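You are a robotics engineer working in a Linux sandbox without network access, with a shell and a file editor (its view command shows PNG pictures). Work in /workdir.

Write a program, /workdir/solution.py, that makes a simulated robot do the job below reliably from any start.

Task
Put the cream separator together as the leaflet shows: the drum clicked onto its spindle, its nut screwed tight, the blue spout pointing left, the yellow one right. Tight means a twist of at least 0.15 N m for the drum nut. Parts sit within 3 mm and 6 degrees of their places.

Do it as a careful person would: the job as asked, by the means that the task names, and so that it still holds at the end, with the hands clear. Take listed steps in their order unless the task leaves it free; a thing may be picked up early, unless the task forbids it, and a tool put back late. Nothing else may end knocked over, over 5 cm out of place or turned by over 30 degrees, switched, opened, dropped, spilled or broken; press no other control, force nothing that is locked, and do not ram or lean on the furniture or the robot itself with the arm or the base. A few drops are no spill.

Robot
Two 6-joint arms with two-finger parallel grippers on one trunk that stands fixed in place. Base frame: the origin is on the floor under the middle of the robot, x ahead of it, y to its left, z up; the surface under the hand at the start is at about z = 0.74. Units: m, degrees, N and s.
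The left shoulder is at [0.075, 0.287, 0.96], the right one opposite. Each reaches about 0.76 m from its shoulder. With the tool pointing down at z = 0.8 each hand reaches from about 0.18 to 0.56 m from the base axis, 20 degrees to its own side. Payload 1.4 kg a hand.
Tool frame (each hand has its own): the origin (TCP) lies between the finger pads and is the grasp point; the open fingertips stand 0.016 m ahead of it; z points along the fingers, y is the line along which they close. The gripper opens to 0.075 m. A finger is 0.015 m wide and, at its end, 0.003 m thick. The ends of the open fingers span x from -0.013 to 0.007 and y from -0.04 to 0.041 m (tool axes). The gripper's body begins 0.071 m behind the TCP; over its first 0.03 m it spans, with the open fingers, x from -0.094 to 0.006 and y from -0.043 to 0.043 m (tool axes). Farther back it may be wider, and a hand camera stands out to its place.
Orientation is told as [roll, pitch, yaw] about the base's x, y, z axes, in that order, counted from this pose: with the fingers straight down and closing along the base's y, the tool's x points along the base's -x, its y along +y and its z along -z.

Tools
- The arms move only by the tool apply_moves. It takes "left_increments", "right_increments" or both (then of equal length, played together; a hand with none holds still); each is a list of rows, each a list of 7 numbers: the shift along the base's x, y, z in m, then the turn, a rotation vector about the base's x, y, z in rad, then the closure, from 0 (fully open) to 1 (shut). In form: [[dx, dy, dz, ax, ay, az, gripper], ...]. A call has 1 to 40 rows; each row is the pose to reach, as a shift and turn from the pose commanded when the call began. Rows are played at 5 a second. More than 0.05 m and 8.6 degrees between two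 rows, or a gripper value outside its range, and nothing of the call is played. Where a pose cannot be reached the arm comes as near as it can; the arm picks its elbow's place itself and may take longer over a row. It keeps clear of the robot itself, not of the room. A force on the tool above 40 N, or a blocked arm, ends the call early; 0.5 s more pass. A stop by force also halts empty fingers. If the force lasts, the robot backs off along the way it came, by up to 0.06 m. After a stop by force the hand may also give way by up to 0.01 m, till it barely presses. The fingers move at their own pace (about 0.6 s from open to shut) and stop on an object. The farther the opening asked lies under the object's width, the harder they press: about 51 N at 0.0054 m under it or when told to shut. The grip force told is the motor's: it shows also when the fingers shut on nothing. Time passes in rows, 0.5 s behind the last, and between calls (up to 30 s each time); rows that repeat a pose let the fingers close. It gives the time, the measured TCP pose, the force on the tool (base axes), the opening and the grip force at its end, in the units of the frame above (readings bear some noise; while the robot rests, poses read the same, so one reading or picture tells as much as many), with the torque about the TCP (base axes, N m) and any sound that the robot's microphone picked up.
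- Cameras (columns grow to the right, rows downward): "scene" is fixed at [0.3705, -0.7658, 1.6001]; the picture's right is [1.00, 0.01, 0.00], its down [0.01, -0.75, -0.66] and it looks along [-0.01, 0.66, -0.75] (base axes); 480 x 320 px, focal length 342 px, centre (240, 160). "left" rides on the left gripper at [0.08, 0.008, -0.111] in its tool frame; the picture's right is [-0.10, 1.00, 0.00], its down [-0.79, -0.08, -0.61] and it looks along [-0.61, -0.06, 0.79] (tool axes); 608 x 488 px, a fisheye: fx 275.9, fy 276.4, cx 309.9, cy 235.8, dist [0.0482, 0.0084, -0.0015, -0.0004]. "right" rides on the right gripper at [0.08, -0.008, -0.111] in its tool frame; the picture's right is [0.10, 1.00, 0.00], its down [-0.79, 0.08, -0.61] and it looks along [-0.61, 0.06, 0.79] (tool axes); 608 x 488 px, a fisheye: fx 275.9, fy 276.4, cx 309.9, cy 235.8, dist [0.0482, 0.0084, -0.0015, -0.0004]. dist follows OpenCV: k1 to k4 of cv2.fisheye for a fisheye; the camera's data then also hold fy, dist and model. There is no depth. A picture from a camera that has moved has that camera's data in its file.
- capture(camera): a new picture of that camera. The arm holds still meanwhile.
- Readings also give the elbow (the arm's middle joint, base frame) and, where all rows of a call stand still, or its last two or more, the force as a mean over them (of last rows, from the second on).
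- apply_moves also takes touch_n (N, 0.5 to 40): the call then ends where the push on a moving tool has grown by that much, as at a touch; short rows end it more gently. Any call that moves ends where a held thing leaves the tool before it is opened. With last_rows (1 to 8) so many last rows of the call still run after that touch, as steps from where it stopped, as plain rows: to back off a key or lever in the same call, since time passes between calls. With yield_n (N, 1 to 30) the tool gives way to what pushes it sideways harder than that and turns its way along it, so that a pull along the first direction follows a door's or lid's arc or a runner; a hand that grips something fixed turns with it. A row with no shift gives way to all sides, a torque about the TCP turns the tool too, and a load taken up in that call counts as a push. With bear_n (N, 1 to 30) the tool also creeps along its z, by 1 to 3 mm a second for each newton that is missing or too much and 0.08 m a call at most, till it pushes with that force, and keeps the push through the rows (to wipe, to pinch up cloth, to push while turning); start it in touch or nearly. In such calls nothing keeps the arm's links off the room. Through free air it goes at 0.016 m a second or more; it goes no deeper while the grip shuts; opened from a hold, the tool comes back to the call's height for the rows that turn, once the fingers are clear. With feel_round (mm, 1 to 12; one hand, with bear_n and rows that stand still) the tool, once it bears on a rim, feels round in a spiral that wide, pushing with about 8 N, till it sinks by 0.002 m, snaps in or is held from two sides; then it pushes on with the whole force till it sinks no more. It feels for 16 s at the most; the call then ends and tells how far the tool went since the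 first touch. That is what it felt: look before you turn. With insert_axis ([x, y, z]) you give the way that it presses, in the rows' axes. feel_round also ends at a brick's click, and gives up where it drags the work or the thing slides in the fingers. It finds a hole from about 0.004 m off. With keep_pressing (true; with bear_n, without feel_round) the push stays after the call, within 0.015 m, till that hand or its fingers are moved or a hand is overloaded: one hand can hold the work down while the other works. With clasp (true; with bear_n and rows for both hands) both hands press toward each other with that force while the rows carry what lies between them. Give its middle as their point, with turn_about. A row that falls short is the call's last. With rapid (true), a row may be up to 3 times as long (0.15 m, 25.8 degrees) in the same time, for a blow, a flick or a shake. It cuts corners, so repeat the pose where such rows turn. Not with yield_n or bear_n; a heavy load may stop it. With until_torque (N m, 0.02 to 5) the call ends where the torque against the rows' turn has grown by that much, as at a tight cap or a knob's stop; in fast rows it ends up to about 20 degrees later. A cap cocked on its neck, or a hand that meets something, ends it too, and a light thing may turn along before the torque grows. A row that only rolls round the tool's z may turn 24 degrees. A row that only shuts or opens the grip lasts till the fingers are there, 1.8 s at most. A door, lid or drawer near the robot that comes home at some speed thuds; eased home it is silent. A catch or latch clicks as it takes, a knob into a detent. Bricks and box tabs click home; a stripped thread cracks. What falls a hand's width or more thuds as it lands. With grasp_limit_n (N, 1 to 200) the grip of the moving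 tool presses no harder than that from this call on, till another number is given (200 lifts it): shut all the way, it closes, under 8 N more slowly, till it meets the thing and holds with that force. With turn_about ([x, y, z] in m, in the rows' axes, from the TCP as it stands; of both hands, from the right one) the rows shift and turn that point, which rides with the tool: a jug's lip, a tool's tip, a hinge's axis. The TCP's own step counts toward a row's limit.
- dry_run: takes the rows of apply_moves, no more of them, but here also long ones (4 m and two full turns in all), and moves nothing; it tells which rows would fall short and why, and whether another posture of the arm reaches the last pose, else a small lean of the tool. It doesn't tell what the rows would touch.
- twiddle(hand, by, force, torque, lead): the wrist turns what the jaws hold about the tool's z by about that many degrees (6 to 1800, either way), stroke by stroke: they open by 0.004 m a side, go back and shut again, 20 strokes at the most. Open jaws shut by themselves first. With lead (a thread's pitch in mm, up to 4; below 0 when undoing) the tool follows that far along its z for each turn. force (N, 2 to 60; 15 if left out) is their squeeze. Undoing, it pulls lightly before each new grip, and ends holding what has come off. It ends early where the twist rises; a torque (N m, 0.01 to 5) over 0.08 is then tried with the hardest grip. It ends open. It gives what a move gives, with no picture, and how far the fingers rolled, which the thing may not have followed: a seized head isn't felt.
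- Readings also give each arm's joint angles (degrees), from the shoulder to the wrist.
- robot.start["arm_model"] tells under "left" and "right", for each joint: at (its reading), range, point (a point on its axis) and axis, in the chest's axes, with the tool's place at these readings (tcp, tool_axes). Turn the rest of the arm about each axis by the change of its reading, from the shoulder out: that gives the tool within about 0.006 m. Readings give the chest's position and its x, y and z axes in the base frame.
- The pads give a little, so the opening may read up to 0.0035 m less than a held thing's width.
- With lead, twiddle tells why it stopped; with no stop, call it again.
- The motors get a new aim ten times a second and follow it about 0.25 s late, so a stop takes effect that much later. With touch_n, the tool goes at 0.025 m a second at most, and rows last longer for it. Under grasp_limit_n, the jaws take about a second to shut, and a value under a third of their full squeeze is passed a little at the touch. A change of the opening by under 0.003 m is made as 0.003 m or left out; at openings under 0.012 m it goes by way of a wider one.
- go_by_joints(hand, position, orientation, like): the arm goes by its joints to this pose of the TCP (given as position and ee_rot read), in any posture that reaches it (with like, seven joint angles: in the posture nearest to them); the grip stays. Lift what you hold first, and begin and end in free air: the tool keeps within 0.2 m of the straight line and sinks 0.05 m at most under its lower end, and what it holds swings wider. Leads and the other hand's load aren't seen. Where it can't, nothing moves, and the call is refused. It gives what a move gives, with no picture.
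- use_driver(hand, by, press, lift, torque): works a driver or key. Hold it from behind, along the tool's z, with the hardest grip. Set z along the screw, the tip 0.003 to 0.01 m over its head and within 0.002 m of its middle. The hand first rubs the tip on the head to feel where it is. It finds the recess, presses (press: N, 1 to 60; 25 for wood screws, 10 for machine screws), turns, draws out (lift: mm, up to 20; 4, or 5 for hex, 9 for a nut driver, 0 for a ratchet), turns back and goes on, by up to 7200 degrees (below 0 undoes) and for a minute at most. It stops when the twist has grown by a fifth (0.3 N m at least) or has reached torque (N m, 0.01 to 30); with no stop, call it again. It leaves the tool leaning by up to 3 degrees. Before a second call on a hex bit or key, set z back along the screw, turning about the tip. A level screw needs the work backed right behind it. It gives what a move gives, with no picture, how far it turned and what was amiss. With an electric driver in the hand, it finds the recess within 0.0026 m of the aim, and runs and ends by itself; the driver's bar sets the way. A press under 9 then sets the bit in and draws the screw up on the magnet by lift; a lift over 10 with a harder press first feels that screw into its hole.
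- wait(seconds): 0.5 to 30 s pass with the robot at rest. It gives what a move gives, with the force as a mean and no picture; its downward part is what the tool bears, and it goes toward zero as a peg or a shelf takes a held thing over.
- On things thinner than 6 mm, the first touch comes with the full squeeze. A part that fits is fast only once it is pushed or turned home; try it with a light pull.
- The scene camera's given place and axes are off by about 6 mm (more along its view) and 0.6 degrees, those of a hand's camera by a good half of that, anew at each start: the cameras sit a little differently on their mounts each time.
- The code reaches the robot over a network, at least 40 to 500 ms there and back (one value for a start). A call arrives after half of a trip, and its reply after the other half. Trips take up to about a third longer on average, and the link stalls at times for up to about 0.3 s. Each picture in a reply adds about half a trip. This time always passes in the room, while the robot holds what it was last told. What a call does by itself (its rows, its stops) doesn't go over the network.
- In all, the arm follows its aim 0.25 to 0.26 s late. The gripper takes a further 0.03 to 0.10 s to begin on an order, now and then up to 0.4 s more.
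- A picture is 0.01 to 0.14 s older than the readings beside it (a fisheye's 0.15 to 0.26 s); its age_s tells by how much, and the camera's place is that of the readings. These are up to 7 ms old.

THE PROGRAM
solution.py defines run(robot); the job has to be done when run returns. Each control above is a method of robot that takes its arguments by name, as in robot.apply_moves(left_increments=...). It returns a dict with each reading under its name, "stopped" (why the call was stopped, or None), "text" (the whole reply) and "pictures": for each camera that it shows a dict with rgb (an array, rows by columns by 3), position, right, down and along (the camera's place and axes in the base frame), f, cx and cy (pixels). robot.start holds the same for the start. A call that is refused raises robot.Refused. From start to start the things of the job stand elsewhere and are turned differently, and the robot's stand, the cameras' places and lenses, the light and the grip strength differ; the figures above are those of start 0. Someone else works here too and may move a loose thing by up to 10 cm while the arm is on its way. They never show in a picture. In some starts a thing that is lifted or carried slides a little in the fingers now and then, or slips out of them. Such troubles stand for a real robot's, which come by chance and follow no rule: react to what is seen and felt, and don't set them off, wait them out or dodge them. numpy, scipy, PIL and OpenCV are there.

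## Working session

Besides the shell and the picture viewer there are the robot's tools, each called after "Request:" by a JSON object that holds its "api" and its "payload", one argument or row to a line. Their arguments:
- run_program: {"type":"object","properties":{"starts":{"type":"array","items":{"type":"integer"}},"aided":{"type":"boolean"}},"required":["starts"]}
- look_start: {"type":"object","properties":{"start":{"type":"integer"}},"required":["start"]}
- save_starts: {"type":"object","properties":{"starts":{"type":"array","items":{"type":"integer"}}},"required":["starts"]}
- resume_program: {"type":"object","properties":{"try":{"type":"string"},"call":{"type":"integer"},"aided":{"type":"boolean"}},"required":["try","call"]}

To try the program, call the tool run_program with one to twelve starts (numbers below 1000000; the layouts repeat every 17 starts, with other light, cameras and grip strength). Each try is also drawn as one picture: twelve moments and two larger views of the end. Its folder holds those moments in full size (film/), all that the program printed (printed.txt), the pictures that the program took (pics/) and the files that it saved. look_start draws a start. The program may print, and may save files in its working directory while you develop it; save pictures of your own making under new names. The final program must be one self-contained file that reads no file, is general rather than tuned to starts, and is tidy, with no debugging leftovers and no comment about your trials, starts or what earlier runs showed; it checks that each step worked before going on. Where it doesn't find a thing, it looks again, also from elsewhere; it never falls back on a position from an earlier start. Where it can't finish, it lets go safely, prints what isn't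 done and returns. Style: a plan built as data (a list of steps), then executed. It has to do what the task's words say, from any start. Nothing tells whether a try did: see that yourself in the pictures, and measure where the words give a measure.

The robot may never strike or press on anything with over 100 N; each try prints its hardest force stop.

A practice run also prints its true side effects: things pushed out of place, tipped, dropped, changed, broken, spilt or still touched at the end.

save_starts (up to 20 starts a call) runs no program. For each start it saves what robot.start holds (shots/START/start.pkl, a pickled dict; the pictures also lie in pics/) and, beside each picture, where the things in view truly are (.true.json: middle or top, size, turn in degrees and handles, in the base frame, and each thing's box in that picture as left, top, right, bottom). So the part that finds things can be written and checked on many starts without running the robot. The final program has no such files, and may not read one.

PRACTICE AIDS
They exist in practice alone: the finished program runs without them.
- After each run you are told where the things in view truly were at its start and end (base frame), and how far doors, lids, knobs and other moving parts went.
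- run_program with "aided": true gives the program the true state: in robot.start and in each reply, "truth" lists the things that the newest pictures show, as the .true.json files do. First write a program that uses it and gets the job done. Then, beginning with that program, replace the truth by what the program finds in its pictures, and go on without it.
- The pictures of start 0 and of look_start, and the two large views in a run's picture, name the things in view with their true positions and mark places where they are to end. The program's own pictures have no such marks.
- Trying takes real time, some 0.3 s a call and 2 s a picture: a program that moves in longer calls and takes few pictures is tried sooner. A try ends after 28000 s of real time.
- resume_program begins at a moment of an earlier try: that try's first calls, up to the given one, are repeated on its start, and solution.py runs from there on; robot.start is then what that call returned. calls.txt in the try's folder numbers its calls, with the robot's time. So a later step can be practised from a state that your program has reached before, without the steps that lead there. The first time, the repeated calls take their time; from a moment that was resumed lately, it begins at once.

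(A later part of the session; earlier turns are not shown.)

```bash
cd /workdir; cat src/h_planning.py
```

```text
# ---------------------------------------------------------------- planning


@dataclass(frozen=True)
class Grip:
    """A way to pinch a part, in mm: across its axis (radius 0), by its wall, or by the two faces of a flange."""

    radius: float
    heights: tuple
    width: float
    opening: float
    cost: float = 0.0
    flange: bool = False


GRIPS = {
    "drum bottom": [Grip(0, (48, 57, 66), 13.2, 30), Grip(0, (2.5, 0.5), 56, 70, 0.5), Grip(21, (8.2,), 16.3, 32, 0.6, True)],
    "cone disc": [Grip(0, (1, 2.5, 4), 56, 72)],
    "top disc": [Grip(0, (1, 2.5, 4), 56, 72)],
    "drum hood": [Grip(0, (18, 24), 66, 75)],
    "drum nut": [Grip(0, (9, 11, 13), 30, 45)],
    "skim spout": [Grip(53.4, (34, 38), 3.2, 21)],
    "cream spout": [Grip(53.4, (32, 38), 3.2, 21)],
    "float chamber": [Grip(53.5, (20, 24), 3, 21)],
    "milk float": [Grip(0, (11, 13, 15, 17), 56, 69)],
    "milk tank": [Grip(83.4, (80, 85), 3.5, 21)],
    "tank stopper": [Grip(0, (107, 111), 21.2, 39)],
}
NOZZLE_GRIP = Grip(0, (), 17, 35)
NOZZLE_ROOT = 26 * MM  # so far to either side of a nozzle, a finger would meet its thick root
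PAD = np.array([-1, 0, 8]) * MM
PLAY = 10 * MM
NEAR, LIFT = 14 * MM, 40 * MM
STAGING_COST = 1.8
SAFE_HEIGHT = TABLE + 110 * MM
SPINS = np.array([frame(rotation=rotation) for rotation in about(2, np.arange(36) * 10 * DEG)])
GRIPPER_BODY = np.array([[x, y, z] for z in (-71, -101) for x in (6.4, -94) for y in (-46, 46)]) * MM
GRIPPER_BALLS = np.array([[-44, 0, -125, 44], [-44, 0, -165, 46], [56, 0, -125, 18], [25, 0, -125, 18],
                          [84, 0, -122, 25]]) * MM
WHOLE_HAND = np.array([0, 0, -40, 70]) * MM


@lru_cache(None)
def gripper_balls(opening):
    """Balls that cover the gripper with some margin, as rows of centre and radius in the tool frame."""
    blocks = [(finger, margin) for wedge, counts, margin in zip(FINGER_WEDGES, ((6, 4, 2), (5, 5, 2), (2, 6, 2)), (0, 1, 2))
              for finger in both_fingers(solid(wedge, counts), opening)] + [(solid(GRIPPER_BODY, (2, 7, 6)), 2)]
    return np.vstack([np.c_[points, np.full(len(points), margin * MM)] for points, margin in blocks] + [GRIPPER_BALLS])


def arm_balls(hand, postures, riding):
    """Centres and radii of the balls of an arm, with those that ride on its tool, for an array of postures."""
    tools, points, axes = linkage(hand, postures)
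    forearm = [points[:, 3] + share * (points[:, 2] - points[:, 3]) for share in (0, 0.25, 0.5, 0.75, 1)]
    wrist_motor = points[:, 4] + 72 * MM * SIDE[hand] * axes[:, 4]
    centres = riding[:, :3] @ tools[:, :3, :3].transpose(0, 2, 1) + tools[:, None, :3, 3]
    return np.hstack([centres, np.stack(forearm + [wrist_motor], 1)]), np.r_[riding[:, 3], [50 * MM] * 5, 45 * MM]


@lru_cache(None)
def grasps(kind, grip):
    """Tool poses in the part's frame that fit this grip, at every tilt about the closing line, and their costs."""
    body, poses, costs = SHAPES[kind][0], [], []
    finger = np.vstack([solid(wedge, (12, 8, 2)) for wedge in FINGER_WEDGES[:2]])
    by_wall = grip.radius and not grip.flange
    balls = gripper_balls(grip.width * MM + (PLAY if by_wall else 3 * MM))
    for rank, height in enumerate(grip.heights):
        for tilt in (np.arange(-30, 31, 15) if grip.flange else np.arange(-170, 181, 10)) * DEG:
            for yaw in (0, np.pi) if grip.radius else (0,):
                rotation = turn(-90 * DEG * grip.flange * X) @ pointing(yaw, tilt)
                pose = frame(np.array([0, grip.radius, height]) * MM - rotation @ PAD, rotation)
                if by_wall:
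                    inside = carry(pose, finger)
                    inside = inside[inside[:, 2] < body.height, 0]
                    pose = shifted(pose, -(inside.min() + inside.max()) / 2 * X)
                if (body.gap(carry(pose, balls[:, :3])) - balls[:, 3]).min() > 0:
                    poses.append(pose)
                    costs.append(grip.cost + 0.12 * rank + 1.5 * np.tanh(((tilt - 12 * DEG) / (55 * DEG)) ** 2))
    return np.array(poses), np.array(costs)


def squared(pose):
    """The pose spun about its own axis so that its y is level; upright poses stay as they are."""
    axis = pose[:3, 2]
    if abs(axis[2]) > 0.995:
        return pose
    level_y = unit(np.cross(Z, axis))
    return frame(pose[:3, 3], np.stack([np.cross(level_y, axis), level_y, axis], 1))


@dataclass
class Grasp:
    """Which hand takes a thing, with the tool's pose in the thing's frame, and where it is to go from there."""

    cost: float
    hand: str
    grip: Grip
    pose: np.ndarray
    stage: np.ndarray = None


class Planner:
    """Grasps and paths. Postures here are true joint angles, not readings."""

    def __init__(self, belief, room, shunned):
        self.belief, self.room, self.shunned = belief, room, shunned

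    def posture(self, hand):
        return joints_for(hand, self.belief.tool(hand))

    def room_left(self, hand, postures):
        return joint_room(self.belief.read_as(hand, postures))

    def riding(self, hand):
        """The balls of the gripper as it is now, and of what it holds."""
        balls, thing = [gripper_balls(round(self.belief.readings[hand].width, 3))], self.belief.held(hand)
        for shape, pose in thing.bodies(thing.pose) if thing else ():
            points = carry(pose, shape.skin(max(8 * MM, shape.reach / 5)))
            balls.append(np.c_[points, np.zeros(len(points))])
        return np.vstack(balls)

    def gaps(self, hand, postures, riding, bodies):
        """For each posture, how far each of the arm's balls is from the room and these bodies."""
        centres, radii = arm_balls(hand, postures, riding)
        return self.room.gap(centres.reshape(-1, 3), bodies).reshape(centres.shape[:2]) - radii

    def clearance(self, hand, postures, riding, bodies):
        """How far the arm is from the room and these bodies, and from its stand as the robot itself reckons it."""
        centres, radii = arm_balls(hand, self.belief.read_as(hand, postures), riding)
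        to_stand = stand_gap(centres) - radii - 3 * MM
        return np.minimum(self.gaps(hand, postures, riding, bodies).min(1), to_stand.min(1))

    def stance_costs(self, hand, tools, opening, bodies, rise):
        """What it costs to come straight down by rise to each tool pose: infinite if it can't be done."""
        shape, tools = tools.shape[:-2], tools.reshape(-1, 4, 4)
        low, high = joints_for(hand, tools), joints_for(hand, frame(rise * Z) @ tools)
        room = np.minimum(self.room_left(hand, low), self.room_left(hand, high))
        some = np.flatnonzero((room > 4 * DEG) & (tools[:, 2, 2] < 0.3) & (np.abs(high - low).max(1) < 50 * DEG))
        clear = np.full(len(tools), np.inf)
        for share in (0, 0.3, 0.65, 1):
            postures = joints_for(hand, frame(share * rise * Z) @ tools[some])
            found = self.clearance(hand, postures, gripper_balls(round(opening, 3)), bodies)
            clear[some] = np.minimum(clear[some], found)
            some, found = some[found > 0.5 * MM], found[found > 0.5 * MM]
        costs = np.full(len(tools), np.inf)
        costs[some] = (np.maximum(1 - clear[some] / (4 * MM), 0) ** 2 + np.maximum(1 - found / (14 * MM), 0) ** 2
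                       + 2 * np.maximum(1 - room[some] / (20 * DEG), 0) ** 2
                       + 0.4 * ((low[some, 4] - np.pi / 2) / (45 * DEG)) ** 2 + 0.15 * (low[some, 5] / (90 * DEG)) ** 2
                       + np.maximum(1 - (low[some, 2] - 25 * DEG) / (50 * DEG), 0) ** 2
                       + np.maximum(low[some, 0] / (15 * DEG) - 3.5, 0) ** 2)
        eyes = (frame(LIFT * Z) @ tools @ MOUNT[hand])[:, :3, 3]
        costs += behind_stand(eyes, tools[:, :3, 3] - 15 * MM * Z)
        for tool in self.shunned[hand]:
            costs += 1.5 * np.maximum(1 - strides(np.stack(np.broadcast_arrays(tools, tool), 1))[:, 0] / 0.12, 0)
        return costs.reshape(shape)

    def options(self, thing, pose, others, rise=None, useful=None):
        """For each hand and grip, the costs by spin and grasp of taking the thing at this pose among other bodies.

        With rise, they are those of bringing it down there by so much and letting go.
        """
        bodies, table = others + thing.bodies(pose), {}
        for hand in SIDE:
            for grip in GRIPS[thing.kind]:
                local, _ = grasps(thing.kind, grip)
                some = np.isfinite(useful[hand, grip]).any(0) if useful else np.ones(len(local), bool)
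                opening = min(grip.width * MM + PLAY, OPEN) if rise else grip.opening * MM
                table[hand, grip] = np.full((len(SPINS), len(local)), np.inf)
                table[hand, grip][:, some] = self.stance_costs(hand, pose @ SPINS[:, None] @ local[some], opening, bodies, rise or LIFT)
                if thing.kind in SPOUTS:
                    pads = SPINS[:, None] @ local @ np.r_[PAD, 1]
                    table[hand, grip][(pads[..., 0] > 0) & (np.abs(pads[..., 1]) < NOZZLE_ROOT)] = np.inf
        return table

    @staticmethod
    def match(thing, taking, leaving):
        """The best grasp that serves at both ends; a part without a nozzle may arrive at any spin."""
        best = None
        for (hand, grip), costs in taking.items():
            local, own = grasps(thing.kind, grip)
            costs = costs + own + (leaving[hand, grip] if thing.kind in SPOUTS else leaving[hand, grip].min(0))
            spin, which = np.unravel_index(costs.argmin(), costs.shape)
            if costs[spin, which] < (best.cost if best else np.inf):
                best = Grasp(costs[spin, which], hand, grip, SPINS[spin] @ local[which])
        return best

    def stages(self, thing):
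        """Poses on free parts of the table at which the thing could be put down to be gripped anew."""
        places = level(TABLE + 13 * MM)
        free = self.room.gap(places + 40 * MM * Z, self.belief.bodies(but=thing)) > 40 * MM
        free &= (self.room.to_edge.ravel() > thing.body.reach + 20 * MM) & (self.room.beside_board(places) > thing.body.reach + 5 * MM)
        for other in self.belief.known():
            if other is not thing and not other.holder:
                free &= norm((places - carry(other.pose, other.middle))[:, :2]) > other.body.reach + thing.body.reach + 10 * MM
        places = places[free & (places[:, 0] > 0.24)]
        awkward = np.minimum(*(np.abs(norm((places - shoulder(hand))[:, :2]) - 0.38) for hand in SIDE))
        awkward += 0.4 * norm(places - self.belief.where(thing)[:3, 3])
        rests = [rest for rest in thing.body.rests() if rest[0] == 0 or thing.kind in ("drum bottom", "tank stopper") and rest[0] > 80 * DEG]
        for i in leaders(places, -awkward, 0.07, 8):
            for tilt, height in rests[thing.kind == "tank stopper":]:
                for yaw in RANDOM.permutation(8) * 45 * DEG if tilt or thing.kind in SPOUTS else (0,):
                    rotation = turn(yaw * Z) @ turn(tilt * Y)
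                    pose = frame([*(places[i] - rotation @ thing.middle)[:2], TABLE + height], rotation)
                    skin = np.vstack([carry(place, shape.skin(10 * MM)) for shape, place in thing.bodies(pose)])
                    skin[:, 2] = np.maximum(skin[:, 2], TABLE + 9 * MM)
                    if self.room.gap(skin, self.belief.bodies(but=thing)).min() > 8 * MM:
                        yield pose

    def steepest(self, thing):
        """The grasp that best lets a hand push an upright thing down."""
        table = self.options(thing, thing.pose, self.belief.bodies(but=thing))
        return self.match(thing, {(hand, grip): costs + 8 * (1 + grasps(thing.kind, grip)[0][:, 2, 2])
                                  for (hand, grip), costs in table.items()}, table)

    def fork(self, thing):
        """The grasp that best puts the fingers on either side of a spout's nozzle."""
        pad = carry(NOZZLE.place, 0.9 * NOZZLE.height * Z)
        rotations = [turn(roll * DEG * X) @ pointing(yaw * DEG, pitch * DEG)
                     for roll in (0, -25, 25) for yaw in (0, 180) for pitch in range(-60, 61, 15)]
        poses = np.array([frame(pad - rotation @ PAD, rotation) for rotation in rotations])
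        opening, bodies = NOZZLE_GRIP.opening * MM, self.belief.bodies()
        costs = {hand: self.stance_costs(hand, thing.pose @ poses, opening, bodies, LIFT) + np.abs(poses[:, 2, 1])
                 for hand in SIDE}
        hand = min(SIDE, key=lambda hand: costs[hand].min())
        if np.isfinite(costs[hand].min()):
            return Grasp(costs[hand].min(), hand, NOZZLE_GRIP, poses[costs[hand].argmin()])

    def transfer(self, thing, goal, rise, later=None):
        """The best grasp to bring a thing to its goal, directly or by way of a stage on the table.

        With later, the bodies as they will stand by then, only the way to a stage is taken now.
        """
        start, now = thing.pose if thing.kind in SPOUTS else squared(thing.pose), self.belief.bodies(but=thing)
        here, leaving = self.options(thing, start, now), self.options(thing, goal, later or now, rise)
        best, found = self.match(thing, self.options(thing, start, later) if later else here, leaving), 0
        for stage in self.stages(thing) if not best or best.cost > STAGING_COST + (1 if later else 2) else ():
            first = self.match(thing, here, self.options(thing, stage, now, LIFT, here))
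            second = first and self.match(thing, self.options(thing, stage, later or now, useful=leaving), leaving)
            if second:
                first.cost = max(first.cost, second.cost) + 0.1 * second.cost + STAGING_COST
                first.stage = stage @ inverse(start) @ thing.pose
                best, found = first if not best or first.cost < best.cost else best, found + 1
            if found >= 8 and best.cost < STAGING_COST + 1.5 + 0.08 * found:
                break
        if best:
            best.pose = inverse(thing.pose) @ start @ best.pose
        return best

    def best_spin(self, thing, goal, rise, opening):
        """The goal, spun about its axis to where the hand that holds the thing gets there best."""
        goals = goal @ (SPINS[:1] if thing.kind in SPOUTS else SPINS)
        bodies = self.belief.bodies(but=thing)
        costs = self.stance_costs(thing.holder, goals @ inverse(thing.pose), opening, bodies, rise)
        return goals[costs.argmin()] if np.isfinite(costs.min()) else None

    def cramped(self, hand):
        """Whether the hand is close to anything."""
        return self.clearance(hand, self.posture(hand)[None], self.riding(hand), self.belief.bodies())[0] < 10 * MM

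    def longest_arc(self, hand, tool, centre):
        """The widest span of turns about the upright through centre that the tool can make, as its two ends."""
        angles = np.arange(-24, 25) * 5 * DEG
        postures = joints_for(hand, np.array([nudged(tool, np.r_[np.zeros(5), angle], centre) for angle in angles]))
        good = (self.room_left(hand, postures) > 8 * DEG) & (postures[:, 2] > 55 * DEG) & (np.abs(postures[:, 5]) < 95 * DEG)
        good &= self.clearance(hand, postures, GRIPPER_BALLS, self.belief.bodies()) > 10 * MM
        back, forth = (np.cumprod(side).sum() for side in (good[24::-1], good[24:]))
        return -5 * DEG * max(back - 1, 0), 5 * DEG * max(forth - 1, 0)

    def hover(self, hand, tool, height):
        """A pose about so high over another, moved aside if something is close to the hand or its load on the way."""
        riding, bodies = self.riding(hand), self.belief.bodies(but=self.belief.held(hand))
        asides = np.vstack([np.zeros(3)] + [about(2, np.arange(8) * 45 * DEG) @ X * reach * MM for reach in (20, 45, 75)])
        asides = np.vstack([asides, asides + (LIFT - height) * Z]) if height > LIFT else asides
        costs = 4 * norm(asides)
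        for share in (0.25, 0.5, 0.75, 1):
            postures = joints_for(hand, np.array([shifted(tool, NEAR * Z + share * (aside + (height - NEAR) * Z)) for aside in asides]))
            costs += np.maximum(1 - self.clearance(hand, postures, riding, bodies) / (share * 20 * MM), 0) ** 2
            costs += np.maximum(1 - self.room_left(hand, postures) / (4 * DEG), 0) * 20
        return shifted(tool, asides[costs.argmin()] + height * Z)

    def judge(self, hand, paths, riding):
        """Lengths of paths, costs for going close or low, and how much clearer they are than they must be."""
        centres, radii = arm_balls(hand, paths.reshape(-1, 6), riding)
        bodies = self.belief.bodies(but=self.belief.held(hand))
        clear = self.clearance(hand, paths.reshape(-1, 6), riding, bodies).reshape(paths.shape[:2])
        others, other_radii = arm_balls(OTHER[hand], self.posture(OTHER[hand])[None], np.vstack([GRIPPER_BALLS, WHOLE_HAND]))
        apart = norm(centres[:, ::6, None] - others) - radii[::6, None] - other_radii
        clear = np.minimum(clear, apart.min((1, 2)).reshape(clear.shape))
        low, tools = (centres[..., 2] - radii).min(1).reshape(clear.shape), tool_at(hand, paths)
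        steps = strides(tools)
        along = np.c_[np.zeros(len(paths)), steps.cumsum(1)]

        def funnel(values, most, slope, from_start, to_end):
            return np.minimum(most, np.minimum(values[:, :1] + slope * from_start, values[:, -1:] + slope * to_end))

        ends = along, along[:, -1:] - along
        floor = funnel(low, SAFE_HEIGHT, 2, *(norm((tools - tools[:, [i]])[..., :2, 3]) for i in (0, -1)))
        room = self.room_left(hand, paths)
        cramped = np.maximum(funnel(room, 6 * DEG, 1, *ends) - room, 0)
        pain = ((np.maximum(funnel(clear, 25 * MM, 0.4, *ends) - clear, 0) / (3.5 * MM)) ** 2
                + (np.maximum(floor - low, 0) / (14 * MM)) ** 2 + (cramped / (0.5 * DEG)) ** 2)
        spare = np.minimum(clear - funnel(clear - 2 * MM, 9 * MM, 0.08, *ends), 0.1 * (3 * DEG - cramped))
        return along[:, -1], np.sum((pain[:, 1:] + pain[:, :-1]) / 2 * steps, axis=1), spare.min(1)

    def paths(self, hand, tool):
        """Clear paths to a tool pose, as their postures after the start.

        Three poses on the way are shifted about till the path is good. Most trials are judged by a
        few of the balls only; those that a full check finds too close are added to them.
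        """
        start, riding = self.belief.tool(hand), self.riding(hand)
        ends, bodies = joints_for(hand, np.array([start, tool])), self.belief.bodies(but=self.belief.held(hand))
        watched = (riding[:, 3] > 10 * MM) | (RANDOM.random(len(riding)) < 0.12)

        def corners(twists):
            first, last = (joints_for(hand, np.array([nudged(pose, twist, pose[:3, 3]) for twist in twists[:, i]]))
                           for pose, i in ((start, 0), (tool, 2)))
            middle = [nudged(pose, twist, pose[:3, 3]) for pose, twist in zip(tool_at(hand, (first + last) / 2), twists[:, 1])]
            return np.stack(np.broadcast_arrays(ends[0], first, joints_for(hand, np.array(middle)), last, ends[1]), 1)

        def sampled(vias):
            legs = strides(tool_at(hand, vias))[:, None] + 1e-9
            marks = legs.sum(2, keepdims=True) * np.sin(np.linspace(0, np.pi / 2, 41))[:, None] ** 2
            return ends[0] + np.clip((marks - legs.cumsum(2)) / legs + 1, 0, 1) @ np.diff(vias, axis=1)

        def watch(path):
            gaps = self.gaps(hand, path, riding, bodies)[:, :len(riding)]
            watched[gaps.argmin(1)[gaps.min(1) < 20 * MM]] = True

        watch(ends)
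        twists = np.zeros((32, 3, 6))
        twists[..., 2] = [(a, b, c) for a in (0, 0.03, 0.07, 0.12) for b in (0, 0.05) for c in (0, 0.03, 0.07, 0.12)]
        seeds = twists
        for attempt in range(120):
            vias = corners(twists)
            lengths, pains, spares = self.judge(hand, sampled(vias), riding[watched])
            order, allowed = np.argsort(lengths + pains + (spares < 0)), 0.03 * 1.25**attempt
            if spares[order[0]] > 0 and pains[order[0]] < allowed:
                path = subdivided(hand, vias[order[0]], 10 * MM)
                _, pain, spare = self.judge(hand, path[None], riding)
                if spare[0] > 0 and pain[0] < 2 * allowed:
                    yield path[1:]
                    order = order[::-1]
                watch(path)
            sizes = RANDOM.choice([0, 0, 0.3, 1, 2.5], (21, 3, 1)) * ([20 * MM] * 3 + [5 * DEG] * 3)
            varied = np.repeat(twists[order[:3]], 7, 0) + sizes * RANDOM.normal(size=(21, 3, 6))
            twists = np.vstack([twists[order[:3]], varied, RANDOM.permutation(seeds)[:4]])
```

```bash
cd /workdir; cat src/f_finding.py src/e_room.py
```

```text
# ---------------------------------------------------------------- finding things


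@dataclass
class Guess:
    """Where a thing may be."""

    merit: float
    pose: np.ndarray
    deviations: np.ndarray


def best_of(guesses):
    return max(guesses, key=lambda guess: guess.merit, default=None)


def likeness(belief, pictures, thing, middles, axes, blur, by_hue):
    """How much each place and axis looks like the thing, over all pictures that show it."""
    total, weights = np.zeros(len(middles)), np.full(len(middles), 0.6)
    for picture in pictures:
        some = np.flatnonzero(in_sight(picture, middles, belief.bodies(but=thing)))
        if not len(some):
            continue
        toward, axis = picture.eye - middles[some], axes[some]
        view = np.rint(np.arccos(np.clip(np.sum(unit(toward) * axis, axis=1), -1, 1)) / (10 * DEG)).astype(int)
        across = unit(np.cross(axis, toward))
        basis = (np.stack([np.cross(across, axis), across, axis], 1) @ picture.pose[:3, :3]).astype(np.float32)
        origin = ((-toward - thing.middle[2] * axis) @ picture.pose[:3, :3]).astype(np.float32)[:, None]
        points, tangents, inner = (part[view] @ basis for part in thing.body.templates())
        pixels = picture.lens(points + origin)
        along = picture.lens(points + origin + np.float32(MM) * tangents) - pixels
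        clear = picture.clear[picture.cells(pixels)]
        edges = np.sum(picture.edge_score(pixels, along[..., ::-1] * [1, -1], blur) * clear, axis=1)
        hue = belief.hue_score(picture, picture.lens(inner + origin), thing.hue).mean(1) if by_hue else 1
        weight = clear.mean(1) ** 2 * np.minimum(1, (0.35 / norm(toward)) ** 2)
        total[some] += weight * edges / np.maximum(clear.sum(1), 1) * (0.25 + 0.75 * hue)
        weights[some] += weight
    return total / weights


def vacant(belief, thing, middles):
    """Which places no other known thing takes up."""
    free = np.ones(len(middles), bool)
    for other in belief.known():
        if other is not thing and not other.holder:
            room = 0.8 * (min(thing.body.radius, thing.middle[2] + 10 * MM) + min(other.body.radius, other.body.reach))
            free &= norm((middles - carry(other.pose, other.middle))[:, :2]) > room
    return free


def leaders(middles, merit, apart, count):
    """The best places that lie some way apart."""
    chosen = []
    for i in np.argsort(-merit)[:3000]:
        if len(chosen) < count and (not chosen or norm(middles[chosen] - middles[i]).min() > apart):
            chosen.append(i)
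    return chosen


def candidates(belief, pictures, thing, rests, allowed, by_hue, count):
    """Poses at which the thing may be, best first, with their likeness. Rests are (tilt, origin's z)."""
    middles, axes = [], []
    for tilt, height in rests:
        places, votes = level(height + np.cos(tilt) * thing.middle[2]), allowed.astype(float)
        if by_hue:
            votes[allowed] = hue_votes(belief, pictures, places[allowed.ravel()], thing.hue, belief.bodies(but=thing))
        likely = smooth(votes, np.clip(thing.body.radius / 0.016, 0.5, 2)) > 0.1
        places = places[likely.ravel() & allowed.ravel() & vacant(belief, thing, places)]
        for yaw in np.arange(0, 360, 24 if np.sin(tilt) > 0.1 else 360) * DEG:
            middles.append(places)
            axes.append(np.tile(turn(yaw * Z) @ turn(tilt * Y) @ Z, (len(places), 1)))
    middles, axes = np.vstack(middles), np.vstack(axes)
    if not len(middles):
        return []
    merit = np.concatenate([likeness(belief, pictures, thing, middles[i:i + 5000], axes[i:i + 5000], 4, by_hue)
                            for i in range(0, len(middles), 5000)])
    best = leaders(middles + 0.03 * axes, merit, 0.02, 2 * count + 6)
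    middles, axes = middles[best], axes[best]
    for blur, shift, lean in [(2, 4, 8), (2, 3, 8), (2, 2, 6), (1, 1.5, 4), (1, 1, 3), (1, 0.6, 2)]:
        jitter = RANDOM.normal(size=(2, len(middles), 50, 3)) * (np.arange(50) > 0)[:, None]
        lean *= DEG * np.where(np.abs(axes[:, 2]) > 0.7, 0.008 / thing.body.reach, 1)[:, None, None]
        middles = (middles[:, None] + jitter[0] * shift * MM * [1, 1, 0.4]).reshape(-1, 3)
        axes = unit(axes[:, None] + jitter[1] * lean * [1, 1, 0.3]).reshape(-1, 3)
        merit = likeness(belief, pictures, thing, middles, axes, blur, by_hue)
        best = merit.reshape(-1, 50).argmax(1) + np.arange(0, len(merit), 50)
        middles, axes, merit = middles[best], axes[best], merit[best]
    return [(frame(middles[i] - thing.middle[2] * axes[i], turn_onto(Z, axes[i])), merit[i])
            for i in leaders(middles, merit * vacant(belief, thing, middles), 0.02, count)]


def find_yaw(belief, pictures, thing):
    """The thing's pose turned to where its nozzle shows or, for the base, its lugs and their screws."""
    def votes(marks, hue):
        points = carry(thing.pose, (about(2, yaws) @ marks.T).transpose(0, 2, 1)).reshape(-1, 3)
        bodies = belief.bodies(but=thing) + [(thing.body, thing.pose)]
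        return hue_votes(belief, pictures, points, hue, bodies).reshape(len(yaws), -1).mean(1)

    yaws = np.arange(-180, 180) * DEG
    if thing.kind == "base":
        lugs = np.array([[x, side * r, 5] for side in (1, -1) for r in (78, 92) for x in (-9, 9)]) * MM
        screws = np.array([[0, side * 84, 7] for side in (1, -1)]) * MM
        merit = (votes(lugs, "green") + votes(screws, "grey")) * (np.abs(yaws) < 60 * DEG)
    else:
        shares = np.linspace(0.25, 0.95, 4)[:, None]
        merit = sum(votes(carry(tube.place, shares * tube.height * Z), thing.hue) for tube in (NOZZLE, NOZZLE_TIP))
    merit = sum(np.roll(merit, k) * (5 - abs(k)) for k in range(-4, 5))
    return thing.pose @ frame(rotation=turn(yaws[merit.argmax()] * Z))


def sweep(belief, pictures, things, least=LEAST_QUALITY):
    """Fits the things in every picture; gives the qualities by picture and thing."""
    qualities = []
    for picture in pictures:
        belief.attend(picture)
        qualities.append([belief.see(picture, thing, least) for thing in things])
    return np.array(qualities, float)


def find_base(belief, pictures):
    """The belief that fits the green base best, of several tries with the pictures in different orders."""
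    for picture in pictures:
        belief.attend(picture)
        belief.see_fingers(picture)
    places = level(TABLE + 0.06)
    votes = hue_votes(belief, pictures, places, "green", []) * (np.abs(places[:, 1]) < 0.4)
    place = places[smooth(votes.reshape(GRID.shape[:2]), 4).argmax()]
    base = belief.one("base")
    base.shapes = [base.body]
    belief.suppose(base, frame([*place[:2], TABLE]), spread(20, 0.1, 0.05, 0.01))
    outside = carry(base.pose, base.body.skin(15 * MM))
    hidden = np.array([1 - picture.shows(outside).mean() + norm(picture.eye - place) for picture in pictures])
    tries = []
    for _ in range(4):
        attempt = deepcopy(belief, {id(shape): shape for shapes in SHAPES.values() for shape in shapes})
        order = [pictures[i] for i in np.argsort(hidden + RANDOM.normal(0, 0.08, len(hidden)))]
        fit = np.nansum(sweep(attempt, order, [attempt.one("base")], 0.5) ** 2)
        strain = sum(np.sum(((errors - ARM_GUESS) / (ARM_SPREAD + 1e-9)) ** 2) for errors in attempt.errors.values())
        tries.append((fit - 0.02 * strain, attempt))
    merit, belief = max(tries, key=lambda pair: pair[0])
    if merit < 0.12 * len(pictures):
        raise Trouble("the green base was not found")
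    base = belief.one("base")
    for picture in pictures:
        belief.attend(picture)
        belief.see_stand(picture)
    for picture in pictures:
        belief.attend(picture)
    base.pose, base.shapes, base.fitted = find_yaw(belief, pictures, base), SHAPES["base"], True
    belief.loosen(base, spread(0, 0, 0, 2))
    return belief


def weigh(belief, pictures, thing, pose, deviations):
    """The guess, with a nozzle turned to where it shows, and its merit: if it fits the pictures, the near ones above all."""
    belief.suppose(thing, pose, deviations)
    if thing.kind in SPOUTS:
        belief.suppose(thing, pose := find_yaw(belief, pictures, thing), deviations)
    qualities = sweep(belief, pictures, [thing], np.inf)[:, 0]
    weights = np.minimum(1, (0.35 / norm([picture.eye for picture in pictures] - pose[:3, 3])) ** 2) * np.isfinite(qualities)
    thing.pose, total = None, np.nansum(weights * qualities)
    if np.sum(qualities > LEAST_QUALITY) >= 2 and total > LEAST_QUALITY * weights.sum():
        yield Guess(total / (weights.sum() + 0.3), pose, deviations)


def guesses_on_table(belief, pictures, thing, rests, allowed, by_hue):
    """Where the thing may be on the allowed cells, the likeliest first. What is nearly upright is set square."""
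    for pose, _ in candidates(belief, pictures, thing, rests, allowed, by_hue, 3):
        floors = [height for tilt, height in rests if tilt == 0 and abs(height - pose[2, 3]) < 4 * MM]
        if floors and pose[2, 2] > 0.98 and thing.kind != "drum nut":
            yield from weigh(belief, pictures, thing, frame([*carry(pose, thing.middle)[:2], floors[0]]), spread(3, 0.3, 0.2, 3))
        else:
            yield from weigh(belief, pictures, thing, pose, spread(3, 2, 4, 4))


def guesses_over(belief, pictures, thing, seat, rise):
    """Where the thing may be at its seat, or hanging on the stack up to rise above it."""
    for lift in np.arange(0, rise, 3 * MM):
        yield from weigh(belief, pictures, thing, shifted(seat, lift * Z), spread(2, 1, 5, 3) if lift else spread(0.7, 0.7, 1, 3))


# ---------------------------------------------------------------- the room

BOARD = TABLE + 12 * MM
PEG_SEAT = TABLE + 22 * MM
CELL = 8 * MM
GRID = np.stack(np.meshgrid(np.arange(0.12, 0.9, CELL), np.arange(-0.68, 0.8, CELL), indexing="ij"), -1)
PEG, COLLAR, HOLDER, COLUMN, TRUNK = rod(7, 31), rod(16, 12), rod(12, 30), rod(65, 270), rod(50, 600)
ON_PEGS = ("cone disc", "top disc")


def level(height):
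    """The grid's points at one height."""
    return np.dstack([GRID, np.full(GRID.shape[:2], height)]).reshape(-1, 3)


def grid_cells(points):
    cells = np.clip((points[..., :2] - GRID[0, 0]) / CELL + 0.5, 0, np.array(GRID.shape[:2]) - 1).astype(int)
    return cells[..., 0], cells[..., 1]


def distance_map(taken):
    return CELL * (cv2.distanceTransform((~taken).astype(np.uint8), cv2.DIST_L2, 5) - 0.5)


def block_gap(beside, above):
    return np.where((beside > 0) & (above > 0), np.hypot(beside, above), np.maximum(beside, above))


def stand_gap(points):
    over = points[..., 2] - STAND_EDGE[2]
    return block_gap(points[..., 0] - STAND_EDGE[0], np.maximum(over, -STAND_THICKNESS - over))


def in_sight(picture, points, bodies):
    """Which points neither the gripper nor these bodies hide."""
    seen = picture.shows(points)
    rays, ranges = unit(points - picture.eye), norm(points - picture.eye)
    for shape, pose in bodies:
        middle = carry(pose, shape.height / 2 * Z) - picture.eye
        near = seen & (middle @ middle - (rays @ middle) ** 2 < shape.reach**2) & (ranges > norm(middle) - shape.reach)
        if near.any():
            seen[near] = ~shape.hides(carry(inverse(pose), points[near]), carry(inverse(pose), picture.eye))
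    return seen


def in_plain_view(belief, picture, thing):
    """Whether so much of a thing should show, from so near, that it can't be overlooked."""
    pose = belief.where(thing)
    points = carry(pose, thing.body.skin(thing.body.reach / 3))
    return norm(pose[:3, 3] - picture.eye) < 0.45 and in_sight(picture, points, belief.bodies(but=thing)).mean() > 0.6


def hue_votes(belief, pictures, points, hue, bodies):
    """For each point, how well the pictures in which these bodies don't hide it agree on this hue."""
    total, count = np.zeros(len(points)), np.full(len(points), 0.5)
    for picture in pictures:
        seen = in_sight(picture, points, bodies)
        total += seen * belief.hue_score(picture, picture.project(points), hue)
        count += seen
    return total / count


class Room:
    """All that is in the arms' way besides the parts: table, peg board, leaflet and the robot's stand."""

    def __init__(self):
        self.to_edge = self.to_tall = np.ones(GRID.shape[:2])
        self.board = None
        self.fixtures = [(COLUMN, frame([*shoulder(hand)[:2], TABLE])) for hand in SIDE] + [(TRUNK, frame([-0.04, 0, TABLE]))]

    def map_table(self, belief, pictures):
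        """The table is the hull of its wood; wide pale patches at its back are things that stand there."""
        def patches(hue, size):
            cells = hue_votes(belief, pictures, level(TABLE), hue, belief.bodies()).reshape(GRID.shape[:2]) > 0.45
            brush = cv2.getStructuringElement(cv2.MORPH_ELLIPSE, (size, size))
            wide = cv2.morphologyEx(cells.astype(np.uint8), cv2.MORPH_OPEN, brush)
            return cells & (cv2.dilate(wide, np.ones((5, 5))) > 0)

        outlines, _ = cv2.findContours(patches("brown", 3).astype(np.uint8), cv2.RETR_EXTERNAL, cv2.CHAIN_APPROX_SIMPLE)
        table = cv2.fillConvexPoly(np.zeros(GRID.shape[:2], np.uint8), cv2.convexHull(max(outlines, key=cv2.contourArea)), 1)
        self.to_edge = distance_map(table == 0)
        self.to_tall = distance_map(patches("pale", 11) & (GRID[..., 0] > 0.52))

    def map_board(self, belief):
        """The board lies under the things that stand on its pegs and in its holder."""
        standing = [thing for thing in belief.known() if thing.kind in ON_PEGS + ("tank stopper",)
                    and thing.pose[2, 2] > 0.95 and thing.pose[2, 3] > BOARD - 4 * MM]
        if len(standing) < 4:
            raise Trouble("the peg board was not found")
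        middle, size, yaw = cv2.minAreaRect(np.array([thing.pose[:2, 3] for thing in standing], np.float32))
        self.board = frame([*middle, BOARD], turn(yaw * DEG * Z)), np.array(size) / 2 + 44 * MM
        for thing in standing:
            shapes = (PEG, COLLAR) if thing.kind in ON_PEGS else (HOLDER,)
            self.fixtures += [(shape, frame([*thing.pose[:2, 3], BOARD])) for shape in shapes]

    def beside_board(self, points):
        pose, half = self.board
        return (np.abs((points - pose[:3, 3]) @ pose[:3, :2]) - half).max(-1)

    def props(self, thing, pose):
        """Whether a thing at this pose leans away from the board, with one side on its edge."""
        middle, axis = carry(pose, thing.middle), pose[:3, 2]
        here, ahead = self.beside_board(np.array([middle, middle + 10 * MM * unit(axis * [1, 1, 0])]))
        return 0.6 < axis[2] < 0.999 and abs(here) < thing.body.radius + 10 * MM and ahead > here + 3 * MM

    def gap(self, points, bodies):
        """How far each point is from the room and these bodies. What is tall leans back as a leaflet does."""
        height = points[:, 2] - TABLE
        gap = np.minimum(height, stand_gap(points))
        gap = np.minimum(gap, block_gap(self.to_tall[grid_cells(points - 0.22 * height[:, None] * X)], height - 0.36))
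        if self.board:
            gap = np.minimum(gap, block_gap(self.beside_board(points), points[:, 2] - BOARD))
        across = np.ascontiguousarray(points[:, 1])
        for shape, pose in self.fixtures + bodies:
            middle = carry(pose, shape.height / 2 * Z)
            near = np.flatnonzero(np.abs(across - middle[1]) < shape.reach + AROUND)
            near = near[norm(points[near] - middle) < shape.reach + AROUND]
            gap[near] = np.minimum(gap[near], shape.gap(carry(inverse(pose), points[near])))
        return gap
```

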